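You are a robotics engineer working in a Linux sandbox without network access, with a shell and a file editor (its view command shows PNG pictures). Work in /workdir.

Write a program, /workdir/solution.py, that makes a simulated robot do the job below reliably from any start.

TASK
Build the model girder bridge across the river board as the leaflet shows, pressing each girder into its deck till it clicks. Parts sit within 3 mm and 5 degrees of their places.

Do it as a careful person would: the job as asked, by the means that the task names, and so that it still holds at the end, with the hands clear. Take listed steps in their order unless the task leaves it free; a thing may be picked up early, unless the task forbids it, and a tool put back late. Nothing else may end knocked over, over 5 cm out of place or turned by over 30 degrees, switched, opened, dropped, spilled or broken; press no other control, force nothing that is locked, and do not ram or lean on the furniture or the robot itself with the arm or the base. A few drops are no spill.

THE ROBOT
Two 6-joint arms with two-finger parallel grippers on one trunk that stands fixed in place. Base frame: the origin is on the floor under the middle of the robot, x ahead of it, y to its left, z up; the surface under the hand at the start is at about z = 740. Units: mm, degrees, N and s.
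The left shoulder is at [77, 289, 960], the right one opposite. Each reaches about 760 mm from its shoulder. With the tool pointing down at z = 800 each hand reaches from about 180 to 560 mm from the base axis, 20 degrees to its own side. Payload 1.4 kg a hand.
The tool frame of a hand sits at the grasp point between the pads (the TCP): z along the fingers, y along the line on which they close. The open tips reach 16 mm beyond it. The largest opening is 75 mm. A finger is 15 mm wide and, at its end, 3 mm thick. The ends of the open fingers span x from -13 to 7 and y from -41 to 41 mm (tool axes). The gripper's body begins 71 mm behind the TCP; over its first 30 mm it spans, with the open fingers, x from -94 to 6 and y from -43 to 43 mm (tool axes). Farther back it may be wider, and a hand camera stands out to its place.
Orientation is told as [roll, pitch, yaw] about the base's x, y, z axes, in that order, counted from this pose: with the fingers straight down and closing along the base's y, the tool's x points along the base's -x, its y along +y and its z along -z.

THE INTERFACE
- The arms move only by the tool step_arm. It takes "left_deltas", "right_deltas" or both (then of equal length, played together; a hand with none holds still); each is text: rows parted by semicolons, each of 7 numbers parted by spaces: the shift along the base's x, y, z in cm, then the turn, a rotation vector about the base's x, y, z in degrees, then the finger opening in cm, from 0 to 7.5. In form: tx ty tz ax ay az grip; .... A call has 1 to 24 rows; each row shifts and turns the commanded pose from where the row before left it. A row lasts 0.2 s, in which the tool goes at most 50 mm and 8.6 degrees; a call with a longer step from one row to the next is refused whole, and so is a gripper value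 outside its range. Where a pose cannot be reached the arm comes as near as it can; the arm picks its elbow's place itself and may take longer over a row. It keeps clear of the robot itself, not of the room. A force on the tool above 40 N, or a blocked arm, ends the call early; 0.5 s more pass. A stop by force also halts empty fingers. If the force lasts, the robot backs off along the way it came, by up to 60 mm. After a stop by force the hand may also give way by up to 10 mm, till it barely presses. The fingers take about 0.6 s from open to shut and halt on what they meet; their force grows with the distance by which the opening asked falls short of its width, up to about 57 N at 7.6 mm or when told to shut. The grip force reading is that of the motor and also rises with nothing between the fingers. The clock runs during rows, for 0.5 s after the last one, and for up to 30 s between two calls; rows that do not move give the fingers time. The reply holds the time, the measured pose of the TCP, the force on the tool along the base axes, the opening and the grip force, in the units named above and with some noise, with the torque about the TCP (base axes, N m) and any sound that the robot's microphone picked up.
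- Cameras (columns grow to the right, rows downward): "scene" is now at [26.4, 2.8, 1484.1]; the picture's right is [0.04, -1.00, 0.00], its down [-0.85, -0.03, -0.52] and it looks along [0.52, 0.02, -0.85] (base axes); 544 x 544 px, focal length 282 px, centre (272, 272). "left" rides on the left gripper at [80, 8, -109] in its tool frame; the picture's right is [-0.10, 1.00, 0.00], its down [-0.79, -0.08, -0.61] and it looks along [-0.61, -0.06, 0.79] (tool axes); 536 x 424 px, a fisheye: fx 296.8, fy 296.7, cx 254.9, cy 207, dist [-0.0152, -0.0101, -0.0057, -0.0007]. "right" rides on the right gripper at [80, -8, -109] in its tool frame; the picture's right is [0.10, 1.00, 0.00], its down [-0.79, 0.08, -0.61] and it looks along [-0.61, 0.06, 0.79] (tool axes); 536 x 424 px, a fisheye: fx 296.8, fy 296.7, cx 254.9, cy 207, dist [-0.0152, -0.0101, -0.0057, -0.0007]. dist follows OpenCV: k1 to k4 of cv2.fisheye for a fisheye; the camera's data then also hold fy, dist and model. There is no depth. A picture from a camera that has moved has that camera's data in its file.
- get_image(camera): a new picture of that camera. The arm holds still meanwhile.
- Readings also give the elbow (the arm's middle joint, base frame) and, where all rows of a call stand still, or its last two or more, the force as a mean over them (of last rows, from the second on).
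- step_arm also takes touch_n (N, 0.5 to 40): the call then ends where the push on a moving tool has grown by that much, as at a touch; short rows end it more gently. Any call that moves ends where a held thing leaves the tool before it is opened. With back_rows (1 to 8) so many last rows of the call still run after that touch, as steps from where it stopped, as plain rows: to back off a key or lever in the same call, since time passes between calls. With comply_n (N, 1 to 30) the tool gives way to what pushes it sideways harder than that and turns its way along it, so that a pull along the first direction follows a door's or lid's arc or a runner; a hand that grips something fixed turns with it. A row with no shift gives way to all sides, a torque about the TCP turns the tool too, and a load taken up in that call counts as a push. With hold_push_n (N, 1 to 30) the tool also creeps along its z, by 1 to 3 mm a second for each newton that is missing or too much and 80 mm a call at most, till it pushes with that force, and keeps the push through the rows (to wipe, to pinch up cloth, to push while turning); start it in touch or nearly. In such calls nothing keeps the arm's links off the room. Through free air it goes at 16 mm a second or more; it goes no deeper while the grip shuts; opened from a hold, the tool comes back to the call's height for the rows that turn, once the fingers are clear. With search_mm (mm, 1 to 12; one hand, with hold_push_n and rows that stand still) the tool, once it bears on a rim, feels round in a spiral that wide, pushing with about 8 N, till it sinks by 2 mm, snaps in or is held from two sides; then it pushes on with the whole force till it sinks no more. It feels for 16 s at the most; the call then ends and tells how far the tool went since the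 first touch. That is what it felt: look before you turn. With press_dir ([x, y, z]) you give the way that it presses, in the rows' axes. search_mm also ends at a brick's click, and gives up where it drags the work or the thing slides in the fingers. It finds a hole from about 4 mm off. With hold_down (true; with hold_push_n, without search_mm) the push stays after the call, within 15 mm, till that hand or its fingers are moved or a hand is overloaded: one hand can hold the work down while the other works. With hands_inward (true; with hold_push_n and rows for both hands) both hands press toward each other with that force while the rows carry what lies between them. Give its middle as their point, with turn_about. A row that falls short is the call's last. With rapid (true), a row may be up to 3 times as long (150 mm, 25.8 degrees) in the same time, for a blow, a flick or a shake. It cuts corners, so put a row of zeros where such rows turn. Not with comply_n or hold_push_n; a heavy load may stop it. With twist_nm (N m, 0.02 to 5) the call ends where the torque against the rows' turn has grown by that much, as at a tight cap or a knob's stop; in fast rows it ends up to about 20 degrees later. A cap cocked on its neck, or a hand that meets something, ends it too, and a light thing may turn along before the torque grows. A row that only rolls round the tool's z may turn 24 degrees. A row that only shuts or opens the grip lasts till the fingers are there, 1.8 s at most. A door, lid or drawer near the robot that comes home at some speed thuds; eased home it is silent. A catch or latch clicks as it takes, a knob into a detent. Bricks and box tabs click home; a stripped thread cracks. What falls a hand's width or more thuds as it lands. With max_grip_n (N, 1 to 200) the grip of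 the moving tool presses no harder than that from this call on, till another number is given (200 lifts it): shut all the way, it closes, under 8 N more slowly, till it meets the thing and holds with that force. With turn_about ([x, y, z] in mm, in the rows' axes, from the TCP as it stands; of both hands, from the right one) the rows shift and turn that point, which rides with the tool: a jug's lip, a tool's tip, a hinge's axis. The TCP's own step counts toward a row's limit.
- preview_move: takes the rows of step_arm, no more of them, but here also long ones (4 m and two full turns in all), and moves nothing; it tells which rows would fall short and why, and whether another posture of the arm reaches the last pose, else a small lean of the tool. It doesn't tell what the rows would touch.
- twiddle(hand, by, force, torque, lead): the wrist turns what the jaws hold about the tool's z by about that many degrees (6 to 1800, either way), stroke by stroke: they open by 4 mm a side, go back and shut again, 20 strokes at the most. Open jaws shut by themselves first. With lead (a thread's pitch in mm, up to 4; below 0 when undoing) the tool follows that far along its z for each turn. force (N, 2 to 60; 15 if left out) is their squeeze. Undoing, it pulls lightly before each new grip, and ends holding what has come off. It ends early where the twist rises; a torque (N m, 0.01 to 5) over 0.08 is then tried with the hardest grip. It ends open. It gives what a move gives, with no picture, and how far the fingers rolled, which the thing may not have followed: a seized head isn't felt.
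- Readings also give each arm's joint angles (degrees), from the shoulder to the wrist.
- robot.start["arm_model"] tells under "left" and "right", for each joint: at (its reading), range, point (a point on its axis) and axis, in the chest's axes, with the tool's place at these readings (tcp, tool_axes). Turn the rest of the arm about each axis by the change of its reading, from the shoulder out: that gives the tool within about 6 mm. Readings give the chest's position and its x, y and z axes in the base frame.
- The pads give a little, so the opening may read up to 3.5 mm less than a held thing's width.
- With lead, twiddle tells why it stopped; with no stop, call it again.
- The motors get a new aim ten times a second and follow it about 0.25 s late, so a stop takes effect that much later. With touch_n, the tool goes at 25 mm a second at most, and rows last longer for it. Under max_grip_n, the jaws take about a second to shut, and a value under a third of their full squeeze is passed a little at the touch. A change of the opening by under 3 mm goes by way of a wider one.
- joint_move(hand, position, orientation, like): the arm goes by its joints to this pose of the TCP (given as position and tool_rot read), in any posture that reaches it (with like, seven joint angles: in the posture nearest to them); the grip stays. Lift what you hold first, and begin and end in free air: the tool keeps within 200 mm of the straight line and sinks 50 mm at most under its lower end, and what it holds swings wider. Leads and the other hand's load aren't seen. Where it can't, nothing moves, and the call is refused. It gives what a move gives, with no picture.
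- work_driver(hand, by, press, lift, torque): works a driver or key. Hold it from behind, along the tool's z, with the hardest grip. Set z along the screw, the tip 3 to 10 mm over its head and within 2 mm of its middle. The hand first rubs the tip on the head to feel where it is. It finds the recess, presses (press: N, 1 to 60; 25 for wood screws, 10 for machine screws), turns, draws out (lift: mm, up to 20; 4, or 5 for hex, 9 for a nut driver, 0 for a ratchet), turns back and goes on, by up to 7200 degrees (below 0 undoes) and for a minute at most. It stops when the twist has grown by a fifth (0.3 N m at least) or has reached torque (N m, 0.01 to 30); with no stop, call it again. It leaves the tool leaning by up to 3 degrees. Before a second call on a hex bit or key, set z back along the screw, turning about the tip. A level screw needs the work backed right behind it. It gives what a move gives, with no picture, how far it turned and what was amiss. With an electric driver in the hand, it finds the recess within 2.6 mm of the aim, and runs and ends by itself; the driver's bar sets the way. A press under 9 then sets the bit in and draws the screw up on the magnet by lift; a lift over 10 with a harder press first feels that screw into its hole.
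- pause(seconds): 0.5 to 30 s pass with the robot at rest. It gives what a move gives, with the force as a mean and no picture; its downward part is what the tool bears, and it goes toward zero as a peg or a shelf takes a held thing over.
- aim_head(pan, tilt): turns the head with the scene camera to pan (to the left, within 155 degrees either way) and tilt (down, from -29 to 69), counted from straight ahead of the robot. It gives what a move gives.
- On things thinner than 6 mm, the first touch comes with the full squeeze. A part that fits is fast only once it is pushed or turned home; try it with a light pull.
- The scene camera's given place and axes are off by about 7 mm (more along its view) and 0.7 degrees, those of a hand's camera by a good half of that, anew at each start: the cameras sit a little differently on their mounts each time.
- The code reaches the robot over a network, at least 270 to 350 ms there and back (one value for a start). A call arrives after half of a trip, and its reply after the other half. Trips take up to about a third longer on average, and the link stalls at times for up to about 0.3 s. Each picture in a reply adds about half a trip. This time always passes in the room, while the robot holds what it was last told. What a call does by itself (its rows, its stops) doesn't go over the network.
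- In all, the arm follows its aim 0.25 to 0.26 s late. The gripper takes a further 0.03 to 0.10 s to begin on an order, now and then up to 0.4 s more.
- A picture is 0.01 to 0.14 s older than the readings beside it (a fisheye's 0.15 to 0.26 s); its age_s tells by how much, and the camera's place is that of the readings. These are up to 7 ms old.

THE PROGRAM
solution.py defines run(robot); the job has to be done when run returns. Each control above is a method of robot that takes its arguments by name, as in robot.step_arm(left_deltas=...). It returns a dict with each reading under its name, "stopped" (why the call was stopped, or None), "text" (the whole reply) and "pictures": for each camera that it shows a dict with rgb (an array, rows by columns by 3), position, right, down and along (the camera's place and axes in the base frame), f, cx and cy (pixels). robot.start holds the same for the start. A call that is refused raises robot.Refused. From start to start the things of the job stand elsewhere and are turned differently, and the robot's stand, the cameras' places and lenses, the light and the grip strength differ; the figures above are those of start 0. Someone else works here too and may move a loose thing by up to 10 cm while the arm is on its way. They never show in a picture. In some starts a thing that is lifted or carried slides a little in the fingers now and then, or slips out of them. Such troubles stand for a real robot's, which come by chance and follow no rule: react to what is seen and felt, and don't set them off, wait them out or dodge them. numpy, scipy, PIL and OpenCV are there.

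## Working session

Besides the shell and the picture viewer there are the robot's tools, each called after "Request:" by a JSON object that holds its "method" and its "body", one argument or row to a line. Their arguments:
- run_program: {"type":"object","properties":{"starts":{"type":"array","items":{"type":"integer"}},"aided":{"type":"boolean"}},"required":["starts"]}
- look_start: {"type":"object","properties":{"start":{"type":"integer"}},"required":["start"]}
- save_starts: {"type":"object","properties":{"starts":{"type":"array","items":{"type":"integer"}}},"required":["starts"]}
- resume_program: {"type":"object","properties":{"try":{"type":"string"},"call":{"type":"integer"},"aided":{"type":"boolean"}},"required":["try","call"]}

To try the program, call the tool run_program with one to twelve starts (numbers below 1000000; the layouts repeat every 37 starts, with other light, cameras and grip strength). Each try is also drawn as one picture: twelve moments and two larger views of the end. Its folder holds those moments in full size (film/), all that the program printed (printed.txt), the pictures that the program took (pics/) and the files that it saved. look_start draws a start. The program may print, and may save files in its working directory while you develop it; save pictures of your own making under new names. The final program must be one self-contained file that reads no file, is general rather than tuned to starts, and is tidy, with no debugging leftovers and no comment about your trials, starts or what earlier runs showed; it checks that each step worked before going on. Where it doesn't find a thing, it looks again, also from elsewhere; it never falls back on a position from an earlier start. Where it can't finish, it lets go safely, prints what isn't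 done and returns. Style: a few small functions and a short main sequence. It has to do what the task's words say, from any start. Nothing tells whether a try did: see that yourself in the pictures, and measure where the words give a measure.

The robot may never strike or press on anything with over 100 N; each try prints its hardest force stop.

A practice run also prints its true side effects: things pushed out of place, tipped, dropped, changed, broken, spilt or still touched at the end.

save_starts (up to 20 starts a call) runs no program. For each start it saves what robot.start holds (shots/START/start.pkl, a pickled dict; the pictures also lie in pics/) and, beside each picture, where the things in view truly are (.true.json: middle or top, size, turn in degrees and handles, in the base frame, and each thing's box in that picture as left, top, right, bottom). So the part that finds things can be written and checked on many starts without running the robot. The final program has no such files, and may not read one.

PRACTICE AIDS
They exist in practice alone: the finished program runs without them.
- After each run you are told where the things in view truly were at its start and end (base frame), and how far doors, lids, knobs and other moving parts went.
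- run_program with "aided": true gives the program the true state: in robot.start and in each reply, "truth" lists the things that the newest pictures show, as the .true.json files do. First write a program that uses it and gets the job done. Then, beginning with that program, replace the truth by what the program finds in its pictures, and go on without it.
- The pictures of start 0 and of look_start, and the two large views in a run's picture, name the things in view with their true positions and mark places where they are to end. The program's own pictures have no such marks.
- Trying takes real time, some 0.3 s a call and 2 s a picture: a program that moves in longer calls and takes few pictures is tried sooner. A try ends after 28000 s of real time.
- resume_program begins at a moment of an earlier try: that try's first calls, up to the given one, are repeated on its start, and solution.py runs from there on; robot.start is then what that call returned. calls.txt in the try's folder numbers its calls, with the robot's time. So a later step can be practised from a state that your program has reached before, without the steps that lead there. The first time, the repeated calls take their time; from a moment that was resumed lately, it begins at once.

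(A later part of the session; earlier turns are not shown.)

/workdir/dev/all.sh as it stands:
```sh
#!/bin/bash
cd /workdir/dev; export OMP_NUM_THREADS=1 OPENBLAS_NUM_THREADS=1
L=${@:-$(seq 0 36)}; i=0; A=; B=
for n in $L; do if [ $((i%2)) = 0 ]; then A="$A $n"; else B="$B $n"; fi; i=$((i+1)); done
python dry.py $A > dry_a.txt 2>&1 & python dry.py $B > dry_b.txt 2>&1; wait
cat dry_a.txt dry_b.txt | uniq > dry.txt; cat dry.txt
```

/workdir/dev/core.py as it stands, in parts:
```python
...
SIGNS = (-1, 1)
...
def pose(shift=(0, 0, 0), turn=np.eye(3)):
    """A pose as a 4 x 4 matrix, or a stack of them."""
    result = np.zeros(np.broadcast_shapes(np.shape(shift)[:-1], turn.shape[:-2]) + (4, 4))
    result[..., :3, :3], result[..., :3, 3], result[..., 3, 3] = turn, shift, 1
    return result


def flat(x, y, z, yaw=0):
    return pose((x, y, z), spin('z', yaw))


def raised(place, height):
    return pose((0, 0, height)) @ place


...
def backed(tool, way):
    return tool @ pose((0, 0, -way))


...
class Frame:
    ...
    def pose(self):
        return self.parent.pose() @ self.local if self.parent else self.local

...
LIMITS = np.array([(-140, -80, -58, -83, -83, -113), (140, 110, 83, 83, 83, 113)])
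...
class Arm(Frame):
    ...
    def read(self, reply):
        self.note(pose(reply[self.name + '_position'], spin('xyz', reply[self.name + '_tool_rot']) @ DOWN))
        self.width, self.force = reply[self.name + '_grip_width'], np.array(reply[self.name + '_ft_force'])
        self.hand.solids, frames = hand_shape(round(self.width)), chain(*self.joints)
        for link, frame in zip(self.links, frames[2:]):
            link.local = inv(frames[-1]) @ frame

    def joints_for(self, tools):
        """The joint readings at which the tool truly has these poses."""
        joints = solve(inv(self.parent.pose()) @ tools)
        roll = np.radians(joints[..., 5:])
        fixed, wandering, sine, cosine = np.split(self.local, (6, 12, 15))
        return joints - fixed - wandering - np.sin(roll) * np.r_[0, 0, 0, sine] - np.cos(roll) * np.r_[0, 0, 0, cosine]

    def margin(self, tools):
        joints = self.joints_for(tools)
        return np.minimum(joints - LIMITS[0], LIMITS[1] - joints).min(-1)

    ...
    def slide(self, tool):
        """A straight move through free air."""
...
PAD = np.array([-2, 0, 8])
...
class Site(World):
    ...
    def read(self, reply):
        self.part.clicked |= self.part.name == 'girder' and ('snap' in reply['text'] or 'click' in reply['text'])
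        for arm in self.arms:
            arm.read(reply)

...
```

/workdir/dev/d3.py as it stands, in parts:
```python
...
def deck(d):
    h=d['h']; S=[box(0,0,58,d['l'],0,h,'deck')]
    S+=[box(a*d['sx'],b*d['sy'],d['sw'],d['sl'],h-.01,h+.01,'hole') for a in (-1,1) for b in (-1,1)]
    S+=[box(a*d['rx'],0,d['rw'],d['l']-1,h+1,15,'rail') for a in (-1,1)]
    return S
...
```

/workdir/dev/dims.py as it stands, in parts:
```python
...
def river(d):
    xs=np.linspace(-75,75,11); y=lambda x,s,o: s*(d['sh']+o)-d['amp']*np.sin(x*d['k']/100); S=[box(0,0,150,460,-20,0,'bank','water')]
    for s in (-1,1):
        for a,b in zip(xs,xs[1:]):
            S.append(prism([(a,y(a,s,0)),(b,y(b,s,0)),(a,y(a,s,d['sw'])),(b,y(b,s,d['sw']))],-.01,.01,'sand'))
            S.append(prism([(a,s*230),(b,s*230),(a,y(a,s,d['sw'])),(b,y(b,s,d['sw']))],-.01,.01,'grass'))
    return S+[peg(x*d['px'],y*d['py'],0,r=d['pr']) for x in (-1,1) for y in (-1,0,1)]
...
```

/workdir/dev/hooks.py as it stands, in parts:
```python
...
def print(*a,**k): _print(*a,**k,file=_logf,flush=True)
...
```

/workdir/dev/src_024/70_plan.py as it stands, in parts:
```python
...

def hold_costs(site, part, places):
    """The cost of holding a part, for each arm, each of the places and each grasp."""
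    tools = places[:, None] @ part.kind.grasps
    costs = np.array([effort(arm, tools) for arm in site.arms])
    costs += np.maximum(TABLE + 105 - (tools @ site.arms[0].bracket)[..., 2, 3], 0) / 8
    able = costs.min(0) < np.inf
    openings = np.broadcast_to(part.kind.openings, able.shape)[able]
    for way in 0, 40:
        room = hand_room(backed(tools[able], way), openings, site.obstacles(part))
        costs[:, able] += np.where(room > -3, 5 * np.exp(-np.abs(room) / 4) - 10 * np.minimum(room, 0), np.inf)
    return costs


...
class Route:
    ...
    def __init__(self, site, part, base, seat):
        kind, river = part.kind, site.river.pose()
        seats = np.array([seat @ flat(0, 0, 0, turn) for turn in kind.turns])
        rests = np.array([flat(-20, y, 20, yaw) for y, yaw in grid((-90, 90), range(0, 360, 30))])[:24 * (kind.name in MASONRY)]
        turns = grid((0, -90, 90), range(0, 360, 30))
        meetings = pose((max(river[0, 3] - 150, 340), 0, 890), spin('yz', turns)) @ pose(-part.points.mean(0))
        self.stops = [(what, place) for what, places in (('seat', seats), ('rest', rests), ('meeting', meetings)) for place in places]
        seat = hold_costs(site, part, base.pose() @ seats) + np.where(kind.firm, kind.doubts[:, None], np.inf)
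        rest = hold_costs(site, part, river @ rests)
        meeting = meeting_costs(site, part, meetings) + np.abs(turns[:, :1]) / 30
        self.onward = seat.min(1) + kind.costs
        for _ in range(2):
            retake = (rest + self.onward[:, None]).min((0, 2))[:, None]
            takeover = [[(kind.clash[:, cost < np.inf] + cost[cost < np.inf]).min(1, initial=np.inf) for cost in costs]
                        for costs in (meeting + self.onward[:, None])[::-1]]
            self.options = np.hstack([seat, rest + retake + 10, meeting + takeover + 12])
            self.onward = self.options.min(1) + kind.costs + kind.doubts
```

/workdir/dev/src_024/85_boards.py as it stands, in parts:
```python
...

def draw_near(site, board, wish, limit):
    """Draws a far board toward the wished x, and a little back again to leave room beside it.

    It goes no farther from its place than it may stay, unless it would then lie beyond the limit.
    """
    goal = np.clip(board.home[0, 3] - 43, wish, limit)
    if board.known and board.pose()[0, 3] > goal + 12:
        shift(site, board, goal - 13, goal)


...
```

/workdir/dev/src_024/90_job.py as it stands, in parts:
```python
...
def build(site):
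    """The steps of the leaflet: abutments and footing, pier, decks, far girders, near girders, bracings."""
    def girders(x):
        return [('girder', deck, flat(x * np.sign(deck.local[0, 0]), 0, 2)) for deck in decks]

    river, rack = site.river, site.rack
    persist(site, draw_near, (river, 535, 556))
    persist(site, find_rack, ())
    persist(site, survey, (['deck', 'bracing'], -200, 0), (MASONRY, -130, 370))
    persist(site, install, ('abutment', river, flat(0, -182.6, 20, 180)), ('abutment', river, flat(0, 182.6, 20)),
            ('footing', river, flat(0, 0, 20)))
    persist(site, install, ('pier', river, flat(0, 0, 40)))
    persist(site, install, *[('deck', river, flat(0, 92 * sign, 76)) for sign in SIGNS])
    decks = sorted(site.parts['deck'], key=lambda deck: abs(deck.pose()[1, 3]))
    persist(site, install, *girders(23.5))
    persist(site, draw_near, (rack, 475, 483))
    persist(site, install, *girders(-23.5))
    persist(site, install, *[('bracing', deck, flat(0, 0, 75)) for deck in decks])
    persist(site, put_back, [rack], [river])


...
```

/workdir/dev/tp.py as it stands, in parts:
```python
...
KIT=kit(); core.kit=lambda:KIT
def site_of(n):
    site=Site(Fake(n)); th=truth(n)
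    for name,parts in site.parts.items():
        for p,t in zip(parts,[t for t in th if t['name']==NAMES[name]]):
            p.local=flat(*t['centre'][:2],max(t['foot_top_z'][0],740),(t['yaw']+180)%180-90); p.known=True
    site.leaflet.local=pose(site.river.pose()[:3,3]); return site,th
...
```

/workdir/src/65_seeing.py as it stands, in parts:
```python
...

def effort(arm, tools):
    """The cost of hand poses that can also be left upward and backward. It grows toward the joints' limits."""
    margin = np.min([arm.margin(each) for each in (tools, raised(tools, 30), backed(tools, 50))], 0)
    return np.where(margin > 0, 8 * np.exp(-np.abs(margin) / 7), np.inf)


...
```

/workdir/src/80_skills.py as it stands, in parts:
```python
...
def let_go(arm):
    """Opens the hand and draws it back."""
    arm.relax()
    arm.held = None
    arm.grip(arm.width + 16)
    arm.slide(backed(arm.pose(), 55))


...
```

```bash
cd /workdir/dev && cat > q1.py <<'E'
from tp import *
site,th=site_of(25); k=KIT['girder']; L=site.arms[1]
pads=(k.grasps@np.r_[PAD,1])[:,:3]
for X,Y in (565,169),(576,122),(555,169),(565,230):
    print('seat',X,Y)
    for y in (-47,0,47):
      for flip in (0,1):
        m=np.flatnonzero((norm(pads-(0,y,67),axis=1)<1)&((k.grasps[:,0,1]<0)==flip))
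        T=flat(X,Y,818)@k.grasps[m]
        lean=np.degrees(np.arctan2(-T[:,1,2],-T[:,2,2])); o=np.argsort(lean)
        out=[]
        for i in o:
            ms=[]
            for t in (T[i],raised(T[i],30),backed(T[i],50)):
                j=L.joints_for(t); mm=np.minimum(j-LIMITS[0],LIMITS[1]-j); ms.append((mm.min(),mm.argmin()+1))
            if ms[0][0]>-8: out.append('%.0f:'%lean[i]+'/'.join('%.0fj%d'%a for a in ms))
        print('  y',y,'heel','+y' if T[0,1,0]*T[0,2,2]>0 else '-y',*out)
E
python q1.py
```

```text
seat 565 169
  y -47 heel -y 40:2j3/-18j3/-18j3 50:12j3/2j3/-2j3 60:18j3/12j3/3j4
  y -47 heel +y 20:1j3/-18j3/-18j3 30:10j4/1j3/-6j3 40:15j4/9j4/2j4
  y 0 heel -y 30:-7j3/-18j3/-18j3 40:3j3/-18j3/-18j3 50:7j4/-3j3/-18j3 60:8j4/-0j4/-18j3 70:3j4/-4j4/-25j4
  y 0 heel +y 10:-7j3/-18j3/-18j3 20:2j4/-16j3/-18j3 30:6j4/-2j4/-18j3 40:9j4/2j4/-7j4 50:10j4/4j4/-8j4 60:8j4/3j4/-18j3 70:2j4/-2j4/-23j4
  y 47 heel -y 30:-5j3/-18j3/-18j3 40:-2j4/-18j3/-18j3 50:-3j4/-18j3/-21j4
  y 47 heel +y 10:-4j4/-18j3/-18j3 20:-0j4/-18j3/-18j3 30:1j4/-10j3/-18j3 40:0j4/-9j4/-18j3 50:-3j4/-12j4/-20j4
seat 576 122
  y -47 heel -y 50:-1j3/-18j3/-18j3 60:13j3/6j3/3j3
  y -47 heel +y 30:-8j3/-18j3/-18j3 40:7j3/-2j3/-5j3
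  y 0 heel -y 50:1j3/-18j3/-18j3 60:9j3/0j3/-18j3 70:13j5/9j3/-18j3 80:3j5/3j5/-23j4 90:-7j5/-7j5/-114j4
  y 0 heel +y 30:-2j3/-18j3/-18j3 40:7j3/-2j3/-18j3 50:11j3/6j3/-4j3 60:13j3/10j3/-3j3 70:13j5/12j3/-18j3 80:3j5/3j5/-21j4
  y 47 heel -y 50:-5j3/-18j3/-18j3 60:-1j3/-18j3/-18j3 70:-5j3/-18j3/-24j4
  y 47 heel +y 30:-3j3/-18j3/-18j3 40:1j3/-14j3/-18j3 50:2j3/-6j3/-18j3 60:-0j3/-7j3/-18j3
seat 555 169
  y -47 heel -y 30:-0j3/-18j3/-18j3 40:12j3/1j3/-2j3 50:19j4/12j4/5j4 60:23j5/17j4/7j4
  y -47 heel +y 10:-1j3/-18j3/-18j3 20:8j4/-1j4/-8j3 30:14j4/7j4/2j4 40:18j6/12j4/7j4
  y 0 heel -y 20:-5j3/-18j3/-18j3 30:5j4/-11j3/-18j3 40:9j4/0j4/-7j4 50:11j4/4j4/-5j4 60:11j4/5j4/-9j4 70:7j4/1j4/-25j4
  y 0 heel +y -0:-7j4/-18j3/-18j3 10:2j4/-10j4/-18j3 20:7j4/-1j4/-9j4 30:10j4/3j4/-3j4 40:12j4/6j4/-1j4 50:13j4/8j4/-2j4 60:12j4/7j4/-7j4 70:7j4/2j4/-24j4
  y 47 heel -y 10:-6j3/-18j3/-18j3 20:-0j4/-18j3/-18j3 30:2j4/-9j4/-18j3 40:3j4/-6j4/-18j4 50:2j4/-7j4/-21j4 60:-3j4/-12j4/-26j4
  y 47 heel +y -0:-2j4/-18j3/-18j4 10:2j4/-8j4/-18j3 20:4j4/-4j4/-17j3 30:5j4/-2j4/-12j4 40:5j4/-2j4/-14j4 50:2j4/-4j4/-20j4 60:-4j4/-10j4/-25j4
seat 565 230
  y -47 heel -y 30:-5j3/-18j3/-18j3 40:3j4/-18j3/-18j3 50:4j4/-6j3/-18j3 60:3j4/-5j4/-20j4
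  y -47 heel +y 10:-5j3/-18j3/-18j3 20:2j4/-16j3/-18j3 30:5j4/-3j4/-18j3 40:7j4/-0j4/-15j3
  y 0 heel -y 30:-5j3/-18j3/-18j3 40:-5j4/-18j3/-19j4 50:-8j4/-18j3/-22j4
  y 0 heel +y 10:-4j4/-18j3/-18j3 20:-2j4/-18j3/-18j3 30:-1j4/-18j3/-18j3 40:-3j4/-18j3/-19j4
  y 47 heel -y
  y 47 heel +y
```

```bash
cd /workdir && python - <<'E'
def sub(p,a,b):
    s=open(p).read(); assert s.count(a)==1,(p,a,s.count(a)); open(p,'w').write(s.replace(a,b))
sub('src/65_seeing.py','def effort(arm, tools):','def effort(arm, tools, back=50):')
sub('src/65_seeing.py','backed(tools, 50))], 0)','backed(tools, back))], 0)')
sub('src/70_plan.py','def hold_costs(site, part, places):','def hold_costs(site, part, places, back=50):')
sub('src/70_plan.py','effort(arm, tools) for arm','effort(arm, tools, back) for arm')
sub('src/70_plan.py','base.pose() @ seats) +','base.pose() @ seats, 25) +')
sub('src/80_skills.py','''    arm.slide(backed(arm.pose(), 55))''','''    tools = [backed(arm.pose(), way) for way in (55, 45, 35, 27)]
    arm.slide(next((tool for tool in tools if arm.margin(tool) > 0), tools[-1]))''')
sub('src/90_job.py','''key=lambda deck: abs(deck.pose()[1, 3]))''','''key=lambda deck: -deck.pose()[1, 3])''')
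E
./build.sh dev; time timeout 570 dev/all.sh 26 25 24 10 11 21 28 32 34 6 1 31 9 5 3 17 2 4 12 15 36 22 | cut -c1-420
```

```text
26 x584 riv L7 drag-56 drag+13 abu L3 abu L14 abu L2 foo L2 pie L1 dec L4 dec L2 gir R27 gir L14 gir R8 rac R1 drag-56 drag+13 gir R15 gir L3 gir R4 bra L7 bra L13 | rows 2089 cpu 28
24 x626 riv L17 drag-83 drag+13 abu L13 abu R0 abu L29 abu L0 foo L5 pie L3 dec R5 dec L2 gir R23 gir L9 gir R5 rac R2 drag-99 drag+13 gir R13 gir L1 gir R3 bra L7 bra R10 rac R1 drag+54 riv L13 drag+38 | rows 2496 cpu 28
11 x594 riv L13 drag-56 drag+13 abu L11 abu R0 abu L25 abu L0 foo L7 pie L14 dec R5 dec L2 gir R19 gir L5 gir R3 rac R2 drag-53 drag+13 gir R14 gir L1 gir R7 bra L7 bra R7 | rows 2239 cpu 30
28 x570 riv L6 drag-48 drag+13 abu L11 abu L0 foo L3 pie L0 dec L4 dec L2 gir R22 gir L9 gir R8 rac R1 drag-44 drag+13 gir R15 gir L3 gir R3 bra L6 bra L11 | rows 2004 cpu 31
34 x604 riv L12 drag-61 drag+13 abu L13 abu R1 abu L30 abu L5 foo L5 pie L1 dec L9 dec L2 gir R18 gir L5 gir L25 rac R2 drag-55 drag+13 gir R15 gir L1 gir R26 gir L4 bra L4 bra L17 bra R3 | rows 2546 cpu 31
1 x635 riv L17 drag-92 drag+13 abu L13 abu R1 abu L0 foo L6 pie L5 dec L12 dec L6 gir R13 gir L0 gir R40 gir L14 rac R2 drag-94 drag+13 gir R14 gir L0 gir R11 bra L4 bra R24 rac R1 drag+49 riv L14 drag+47 | rows 2329 cpu 29
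9 x647 riv R17 drag-104 drag+13 abu L13 abu R1 abu L26 abu L0 foo L16 pie R3 dec R2 dec R11 gir R20 gir L7 gir R7 rac R2 drag-90 drag+13 gir R6 rac R1 drag-28 gir R4 bra R17 bra L3 bra R4 rac R2 drag+73 riv R13 drag+59 | rows 2505 cpu 30
3 x579 riv R8 drag-56 drag+13 abu L16 abu R0 abu L25 abu L0 foo L14 pie R8 dec R1 dec R11 gir R7 gir R3 rac R2 drag-56 drag+13 gir R1 gir R1 bra L13 bra R3 | rows 2139 cpu 31
2 x472 abu L0 abu L13 abu L1 foo L15 foo L2 pie L0 dec L1 dec L1 gir L2 gir R3 gir L4 gir R0 bra L2 bra L4 | rows 1962 cpu 34
12 x498 abu L11 abu R1 abu L0 foo L3 pie L11 pie L0 dec L1 dec L1 gir L5 gir R6 gir R13 gir L1 gir R1 bra L3 bra L5 | rows 2063 cpu 32
36 x531 abu L12 abu R2 abu L1 foo L3 pie L1 dec L3 dec L3 gir R27 gir L14 gir R7 gir R15 gir L3 gir R2 bra L8 bra L9 | rows 1992 cpu 30
25 x581 riv L8 drag-56 drag+13 abu L6 abu L0 foo L2 pie L1 dec L5 dec L3 gir R20 gir L6 gir R6 rac R2 drag-60 drag+13 gir R15 gir L2 gir R5 bra L6 bra R10 | rows 1970 cpu 29
10 x589 riv L12 drag-56 drag+13 abu L14 abu R1 abu L34 abu L0 foo L3 pie L2 dec R4 dec L8 rac R2 drag-28 gir R50 gir L38 gir R10 gir R4 rac R1 drag-28 drag+13 gir R13 gir R3 bra L20 bra R8 | rows 2324 cpu 30
21 x638 riv L17 drag-95 drag+13 abu L12 abu R0 abu L29 abu L0 foo L4 pie L2 dec R6 dec L2 gir R26 gir L11 gir R29 gir L14 gir R2 rac R2 drag-95 drag+13 gir R14 gir L1 gir R10 bra L6 bra R13 rac R1 drag+50 riv L13 drag+50 | rows 2688 cpu 30
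32 x600 riv R12 drag-57 drag+13 abu L12 abu R1 abu L2 foo L18 pie L28 pie R0 dec R3 dec L7 gir R7 gir R38 gir L14 rac R2 drag-44 drag+13 gir R5 gir R3 bra L11 bra R17 | rows 2156 cpu 30
6 x570 riv L7 drag-48 drag+13 abu L6 abu L11 foo L4 pie L0 dec R6 dec L2 gir R17 gir L4 gir R4 rac R1 drag-56 drag+13 gir R10 gir R1 bra L4 bra R11 | rows 1924 cpu 31
31 x589 riv L8 drag-56 drag+13 abu L7 abu L0 foo L3 pie L1 dec L3 dec L40 dec R24 dec L10 rac R2 drag-28 gir L46 gir R17 gir R4 gir R22 gir L9 gir R2 bra L15 bra R8 | rows 2256 cpu 31
5 x594 riv R13 drag-56 drag+13 abu L11 abu R1 abu L0 foo L11 pie L7 dec R3 dec L4 gir R16 gir L3 gir R3 rac R2 drag-58 drag+13 gir R14 gir L0 gir R4 bra L10 bra R4 | rows 2237 cpu 29
17 x591 riv R13 drag-56 drag+13 abu L12 abu R1 abu L25 abu L0 foo L7 pie L4 dec R3 dec L4 gir R14 gir L2 gir R2 rac R1 drag-56 drag+13 gir R6 gir R1 bra L6 bra R6 | rows 2249 cpu 29
4 x452 abu L10 abu R0 abu L4 foo L7 pie L0 dec R1 dec L1 gir R2 gir R1 gir R1 gir R1 bra L14 bra R13 | rows 1889 cpu 34
15 x483 abu L10 abu R0 abu L23 abu L0 foo L4 pie L1 dec R1 dec L1 gir L7 gir R2 gir R8 gir R1 bra L2 bra L5 | rows 1928 cpu 32
22 x530 abu L11 abu R0 abu L0 foo L2 pie L1 dec R6 dec L1 gir L9 gir R6 gir R14 gir L1 gir R7 bra L3 bra R11 | rows 1903 cpu 29
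real	5m44.120s
user	10m56.395s
sys	0m21.565s
```

```bash
cd /workdir && python - <<'E'
def sub(p,a,b):
    s=open(p).read(); assert s.count(a)==1,(p,a,s.count(a)); open(p,'w').write(s.replace(a,b))
sub('src/90_job.py','''key=lambda deck: -deck.pose()[1, 3])''','''key=lambda deck: -deck.pose()[:2, 3] @ (1, .05))''')
sub('src/90_job.py','(river, 535, 556))','(river, 535, river_limit(site)))')
sub('src/85_boards.py','''    goal = np.clip(board.home[0, 3] - 43, wish, limit)
    if board.known and board.pose()[0, 3] > goal + 12:''','''    goal = min(max(board.home[0, 3] - 43, wish), limit)
    if board.known and board.pose()[0, 3] > min(goal + 12, limit + 3):''')
sub('src/85_boards.py','''def draw_near(''','''def river_limit(site):
    """The farthest x of the river board at which each arm still reaches the far girder of its own span."""
    girder, home = site.parts['girder'][0], site.river.home
    for x in range(556, 520, -3):
        seats = pose((x - home[0, 3], 0, 0)) @ home @ [flat(23.5, 92 * side, 78) for side in SIGNS]
        costs = (hold_costs(site, girder, seats, 25) + girder.kind.costs)[..., girder.kind.firm].min(-1)
        if costs.diagonal().max() < 6 or x < home[0, 3] - 82:
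            break
    return x


def draw_near(''')
E
./build.sh dev; time timeout 570 dev/all.sh 26 25 24 10 11 21 28 32 34 6 1 31 9 5 3 17 36 22 30 8| cut -c1-420
```

```text
26 x584 riv L7 drag-62 drag+13 abu L2 abu L14 abu L1 foo L2 pie L1 dec L4 dec L2 gir R21 gir L8 gir R8 rac R1 drag-56 drag+13 gir R15 gir L3 gir R3 bra L6 bra L10 riv L13 drag+17 | rows 2175 cpu 31
24 x626 riv L17 drag-86 drag+13 abu L13 abu R0 abu L29 abu L0 foo L4 pie L3 dec R5 dec L2 gir R21 gir L7 gir R5 rac R2 drag-99 drag+13 gir R13 gir L1 gir R3 bra L6 bra R10 rac R1 drag+54 riv L13 drag+41 | rows 2499 cpu 29
11 x594 riv L13 drag-56 drag+13 abu L11 abu R0 abu L25 abu L0 foo L7 pie L14 dec R5 dec L2 gir R19 gir L5 gir R3 rac R2 drag-53 drag+13 gir R14 gir L1 gir R7 bra L7 bra R7 | rows 2239 cpu 29
28 x570 riv L6 drag-51 drag+13 abu L11 abu L0 foo L3 pie L0 dec L4 dec L2 gir R20 gir L7 gir R8 rac R1 drag-44 drag+13 gir R15 gir L2 gir R3 bra L6 bra L10 | rows 2003 cpu 31
34 x604 riv L12 drag-61 drag+13 abu L13 abu R1 abu L30 abu L5 foo L5 pie L1 dec L9 dec L2 gir R17 gir L3 gir R19 gir L5 rac R2 drag-55 drag+13 gir R6 gir R22 gir L1 bra L17 bra R3 bra L4 | rows 2540 cpu 30
1 x635 riv L17 drag-98 drag+13 abu L13 abu R1 abu L0 foo L6 pie L4 dec R8 dec L5 gir R15 gir L2 gir R15 gir L0 rac R2 drag-94 drag+13 gir R4 gir R22 gir L1 bra L24 bra L7 rac R1 drag+49 riv L14 drag+53 | rows 2383 cpu 29
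9 x647 riv R17 drag-104 drag+13 abu L13 abu R1 abu L26 abu L0 foo L16 pie R3 dec R2 dec R11 gir R20 gir L7 gir R7 rac R2 drag-90 drag+13 gir R6 rac R1 drag-28 gir R4 bra R17 bra L3 bra R4 rac R2 drag+73 riv R13 drag+59 | rows 2505 cpu 29
3 x579 riv R8 drag-56 drag+13 abu L16 abu R0 abu L25 abu L0 foo L14 pie R8 dec R1 dec R11 gir R7 gir R3 rac R2 drag-56 drag+13 gir R1 gir R1 bra L13 bra R3 | rows 2139 cpu 31
36 x531 riv L3 drag-21 drag+13 abu L12 abu R1 abu L1 foo L3 pie L1 dec L3 dec L3 gir R21 gir L8 gir R6 gir R15 gir L3 gir R1 bra L6 bra L7 | rows 2065 cpu 31
30 x551 riv R8 drag-29 drag+13 abu L11 abu R0 abu L23 abu L0 foo L8 pie L3 dec R3 dec L5 gir R13 gir L1 gir R2 gir R6 gir R3 bra L9 bra R5 | rows 2262 cpu 31
25 x581 riv L8 drag-56 drag+13 abu L6 abu L0 foo L2 pie L1 dec L5 dec L3 gir R20 gir L6 gir R6 rac R2 drag-60 drag+13 gir R15 gir L2 gir R5 bra L6 bra R10 | rows 1970 cpu 30
10 x589 riv L12 drag-67 drag+13 abu L14 abu R1 abu L34 abu L0 foo L3 pie L1 dec R3 dec L6 gir R22 gir L8 gir R4 rac R1 drag-56 drag+13 gir R11 gir R3 bra L9 bra R7 riv L13 drag+22 | rows 2333 cpu 31
21 x638 riv L17 drag-98 drag+13 abu L12 abu R0 abu L29 abu L0 foo L4 pie L2 dec R6 dec L2 gir R23 gir L8 gir R29 gir L14 gir R2 rac R2 drag-95 drag+13 gir R14 gir L1 gir R9 bra L5 bra R12 rac R1 drag+50 riv L13 drag+53 | rows 2687 cpu 29
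32 x600 riv R12 drag-78 drag+13 abu L11 abu R0 abu L2 foo L14 pie L27 pie R0 dec R2 dec L6 gir R8 gir R12 gir L0 rac R2 drag-44 drag+13 gir R2 gir R4 bra R6 bra L8 riv R13 drag+33 | rows 2325 cpu 31
6 x570 riv L7 drag-48 drag+13 abu L6 abu L11 foo L4 pie L0 dec R6 dec L2 gir R17 gir L4 gir R4 rac R1 drag-56 drag+13 gir R10 gir R1 bra L4 bra R11 | rows 1924 cpu 30
31 x589 riv L8 drag-79 drag+13 abu L6 abu L0 foo L2 pie L1 dec L3 dec L7 gir L23 gir R3 gir R1 rac R1 drag-51 drag+13 gir R17 gir L4 gir R2 bra L21 bra L4 riv L13 drag+34 | rows 2164 cpu 31
5 x594 riv R13 drag-56 drag+13 abu L11 abu R1 abu L0 foo L11 pie L7 dec R3 dec L4 gir R16 gir L3 gir R3 rac R2 drag-58 drag+13 gir R14 gir L0 gir R4 bra L10 bra R4 | rows 2237 cpu 28
17 x591 riv R13 drag-56 drag+13 abu L12 abu R1 abu L25 abu L0 foo L7 pie L4 dec R3 dec L4 gir R14 gir L2 gir R2 rac R1 drag-56 drag+13 gir R6 gir R1 bra L6 bra R6 | rows 2249 cpu 30
22 x530 abu L11 abu R0 abu L0 foo L2 pie L1 dec R6 dec L1 gir L9 gir R6 gir R14 gir L1 gir R7 bra L3 bra R11 | rows 1903 cpu 30
8 x597 riv L12 drag-56 drag+13 abu L12 abu R0 abu L5 foo L5 pie L1 dec R8 dec L2 gir R9 gir R15 gir L2 rac R1 drag-56 drag+13 gir R3 gir R14 gir L1 bra L17 bra R3 bra L3 | rows 2213 cpu 31
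real	5m10.607s
user	9m52.721s
sys	0m18.953s
```

```bash
cd /workdir && rm -rf dev/src_025 && cp -r src dev/src_025
```

```text
(no output)
```

Request:
{"method": "run_program", "body": {
  "starts": [26,24,9,31],
  "aided": true
}}

```text
start 26: the program ran to its end; ended at 818 s after 466 calls; force stops 5, the hardest at 47 N; side effects: bridge girder1 is still touched; picture: runs/025_start26/film.png
truly, at the start (base frame, mm): river board middle [584.0, 139.0, 755.0], turned -89.0 degrees; stone abutment middle [417.0, 476.0, 779.0], turned 167.0 degrees; stone abutment middle [619.0, 514.0, 779.0], turned 78.0 degrees; pointed pier footing middle [492.0, 470.0, 760.0], turned 0.0 degrees; stone pier middle [478.0, 640.0, 762.0], turned -30.0 degrees; top bracing middle [356.0, 47.0, 757.0], turned -85.0 degrees; top bracing middle [343.0, 196.0, 757.0], turned -85.0 degrees; bridge deck middle [445.0, 22.0, 760.0], turned -85.0 degrees; bridge deck middle [425.0, 237.0, 760.0], turned -85.0 degrees; lattice girder middle [449.0, -217.0, 787.0], turned -105.0 degrees; lattice girder middle [498.0, -230.0, 787.0], turned -105.0 degrees; lattice girder middle [546.0, -244.0, 787.0], turned -105.0 degrees; lattice girder middle [594.0, -257.0, 787.0], turned -105.0 degrees; deck board middle [392.0, 126.0, 746.0], turned -85.0 degrees; masonry board middle [512.0, 470.0, 743.0], turned -90.0 degrees; girder board middle [522.0, -237.0, 750.0], turned -105.0 degrees
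truly, at the end (base frame, mm): river board middle [534.0, 136.0, 755.0], turned -87.0 degrees; stone abutment middle [545.0, -46.0, 793.0], turned -87.0 degrees; stone abutment middle [524.0, 317.0, 793.0], turned 94.0 degrees; pointed pier footing middle [535.0, 135.0, 774.0], turned -87.0 degrees; stone pier middle [535.0, 135.0, 802.0], turned -87.0 degrees; top bracing middle [332.0, 48.0, 757.0], turned -87.0 degrees; top bracing middle [324.0, 198.0, 757.0], turned -87.0 degrees; bridge deck middle [541.0, 44.0, 823.0], turned -87.0 degrees; bridge deck middle [529.0, 227.0, 823.0], turned 93.0 degrees; lattice girder middle [390.0, 9.0, 901.0], turned -148.0 degrees; lattice girder middle [498.0, -230.0, 787.0], turned -105.0 degrees; lattice girder middle [546.0, -244.0, 787.0], turned -105.0 degrees; lattice girder middle [594.0, -257.0, 787.0], turned -105.0 degrees; deck board middle [369.0, 125.0, 746.0], turned -87.0 degrees; girder board middle [522.0, -237.0, 750.0], turned -105.0 degrees; bridge leaflet middle [795.0, 230.0, 873.0], turned -84.0 degrees
troubles 8 seated 6
ENDED Abort('too many troubles')
calls 466 t 814.1 cpu 134

start 24: the program ran to its end; ended at 478 s after 281 calls; force stops 0; side effects: none; picture: runs/025_start24/film.png
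truly, at the start (base frame, mm): river board middle [626.0, 29.0, 755.0], turned 89.0 degrees; stone abutment middle [711.0, 394.0, 773.0], turned -169.0 degrees; stone abutment middle [389.0, 339.0, 760.0], turned 179.0 degrees; pointed pier footing middle [524.0, 394.0, 760.0], turned -165.0 degrees; stone pier middle [381.0, 442.0, 762.0], turned 171.0 degrees; top bracing middle [392.0, -45.0, 757.0], turned -90.0 degrees; top bracing middle [392.0, 105.0, 757.0], turned -90.0 degrees; bridge deck middle [478.0, -78.0, 760.0], turned -90.0 degrees; bridge deck middle [478.0, 138.0, 760.0], turned -90.0 degrees; lattice girder middle [494.0, -364.0, 787.0], turned -85.0 degrees; lattice girder middle [544.0, -359.0, 787.0], turned -85.0 degrees; lattice girder middle [594.0, -355.0, 787.0], turned -85.0 degrees; lattice girder middle [643.0, -350.0, 787.0], turned -85.0 degrees; deck board middle [435.0, 30.0, 746.0], turned -90.0 degrees; masonry board middle [545.0, 370.0, 743.0], turned -90.0 degrees; girder board middle [569.0, -357.0, 750.0], turned -85.0 degrees
truly, at the end (base frame, mm): river board middle [548.0, 30.0, 755.0], turned 90.0 degrees; stone abutment middle [711.0, 394.0, 773.0], turned -169.0 degrees; stone abutment middle [547.0, -151.0, 793.0], turned -90.0 degrees; pointed pier footing middle [548.0, 30.0, 774.0], turned -91.0 degrees; stone pier middle [381.0, 442.0, 762.0], turned 171.0 degrees; top bracing middle [344.0, -44.0, 757.0], turned -90.0 degrees; top bracing middle [345.0, 106.0, 757.0], turned -91.0 degrees; bridge deck middle [429.0, -78.0, 760.0], turned -90.0 degrees; bridge deck middle [431.0, 138.0, 760.0], turned -91.0 degrees; lattice girder middle [494.0, -364.0, 787.0], turned -85.0 degrees; lattice girder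 middle [544.0, -359.0, 787.0], turned -85.0 degrees; lattice girder middle [594.0, -355.0, 787.0], turned -85.0 degrees; lattice girder middle [643.0, -350.0, 787.0], turned -85.0 degrees; masonry board middle [545.0, 370.0, 743.0], turned -90.0 degrees; girder board middle [569.0, -357.0, 750.0], turned -85.0 degrees; bridge leaflet middle [869.0, 38.0, 873.0], turned -99.0 degrees
troubles 8 seated 2
ENDED Abort('too many troubles')
calls 281 t 477.9 cpu 111

start 9: the program ran to its end; ended at 954 s after 546 calls; force stops 0; side effects: bridge girder1 is still touched; picture: runs/025_start9/film.png
truly, at the start (base frame, mm): river board middle [647.0, -81.0, 755.0], turned -93.0 degrees; stone abutment middle [512.0, 218.0, 779.0], turned -89.0 degrees; stone abutment middle [650.0, 429.0, 773.0], turned -162.0 degrees; pointed pier footing middle [413.0, 348.0, 759.0], turned -131.0 degrees; stone pier middle [365.0, 196.0, 762.0], turned 121.0 degrees; top bracing middle [392.0, -145.0, 757.0], turned -90.0 degrees; top bracing middle [392.0, 5.0, 757.0], turned -90.0 degrees; bridge deck middle [478.0, -178.0, 760.0], turned -90.0 degrees; bridge deck middle [478.0, 38.0, 760.0], turned -90.0 degrees; lattice girder middle [487.0, -440.0, 787.0], turned -101.0 degrees; lattice girder middle [536.0, -449.0, 787.0], turned -101.0 degrees; lattice girder middle [585.0, -459.0, 787.0], turned -101.0 degrees; lattice girder middle [634.0, -468.0, 787.0], turned -101.0 degrees; deck board middle [435.0, -70.0, 746.0], turned -90.0 degrees; masonry board middle [545.0, 270.0, 743.0], turned -90.0 degrees; girder board middle [560.0, -454.0, 750.0], turned -101.0 degrees
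truly, at the end (base frame, mm): river board middle [550.0, -82.0, 755.0], turned -92.0 degrees; stone abutment middle [545.0, -263.0, 793.0], turned -92.0 degrees; stone abutment middle [556.0, 100.0, 793.0], turned 89.0 degrees; pointed pier footing middle [550.0, -82.0, 774.0], turned -92.0 degrees; stone pier middle [551.0, -82.0, 802.0], turned 88.0 degrees; top bracing middle [347.0, -143.0, 757.0], turned -91.0 degrees; top bracing middle [351.0, 8.0, 757.0], turned -92.0 degrees; bridge deck middle [548.0, -174.0, 823.0], turned -92.0 degrees; bridge deck middle [554.0, 10.0, 823.0], turned -92.0 degrees; lattice girder middle [399.0, 9.0, 892.0], turned 90.0 degrees; lattice girder middle [536.0, -449.0, 787.0], turned -101.0 degrees; lattice girder middle [585.0, -459.0, 787.0], turned -101.0 degrees; lattice girder middle [634.0, -468.0, 787.0], turned -101.0 degrees; deck board middle [387.0, -68.0, 746.0], turned -91.0 degrees; masonry board middle [545.0, 270.0, 743.0], turned -90.0 degrees
troubles 8 seated 6
ENDED Abort('too many troubles')
calls 546 t 950.3 cpu 143

start 31: the program ran to its end; ended at 1027 s after 599 calls; force stops 1, the hardest at 57 N; side effects: bridge girder2 is still touched; picture: runs/025_start31/film.png
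truly, at the start (base frame, mm): river board middle [589.0, 78.0, 755.0], turned 82.0 degrees; stone abutment middle [343.0, 352.0, 776.0], turned -99.0 degrees; stone abutment middle [581.0, 497.0, 779.0], turned 178.0 degrees; pointed pier footing middle [398.0, 476.0, 760.0], turned -169.0 degrees; stone pier middle [591.0, 421.0, 768.0], turned -91.0 degrees; top bracing middle [342.0, 5.0, 757.0], turned -90.0 degrees; top bracing middle [342.0, 155.0, 757.0], turned -90.0 degrees; bridge deck middle [428.0, -28.0, 760.0], turned -90.0 degrees; bridge deck middle [428.0, 188.0, 760.0], turned -90.0 degrees; lattice girder middle [439.0, -322.0, 787.0], turned -78.0 degrees; lattice girder middle [488.0, -312.0, 787.0], turned -78.0 degrees; lattice girder middle [537.0, -302.0, 787.0], turned -78.0 degrees; lattice girder middle [586.0, -292.0, 787.0], turned -78.0 degrees; deck board middle [385.0, 80.0, 746.0], turned -90.0 degrees; girder board middle [513.0, -307.0, 750.0], turned -78.0 degrees; masonry board middle [495.0, 420.0, 743.0], turned -90.0 degrees
truly, at the end (base frame, mm): river board middle [540.0, 70.0, 755.0], turned 86.0 degrees; stone abutment middle [527.0, -111.0, 793.0], turned -93.0 degrees; stone abutment middle [545.0, 249.0, 799.0], turned 77.0 degrees; pointed pier footing middle [492.0, 76.0, 779.0], turned 82.0 degrees; stone pier middle [487.0, 76.0, 807.0], turned -98.0 degrees; top bracing middle [322.0, 9.0, 757.0], turned -93.0 degrees; top bracing middle [330.0, 160.0, 757.0], turned -94.0 degrees; bridge deck middle [511.0, 165.0, 828.0], turned -109.0 degrees; bridge deck middle [461.0, -9.0, 799.0], turned -105.0 degrees; lattice girder middle [439.0, -322.0, 787.0], turned -78.0 degrees; lattice girder middle [541.0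, 163.0, 871.0], turned 86.0 degrees; lattice girder middle [537.0, -302.0, 787.0], turned -78.0 degrees; lattice girder middle [586.0, -292.0, 787.0], turned -78.0 degrees; deck board middle [368.0, 82.0, 746.0], turned -94.0 degrees; bridge leaflet middle [829.0, 96.0, 873.0], turned -94.0 degrees; masonry board middle [495.0, 420.0, 743.0], turned -90.0 degrees
troubles 8 seated 6
ENDED Abort('too many troubles')
calls 599 t 1026.9 cpu 166
```

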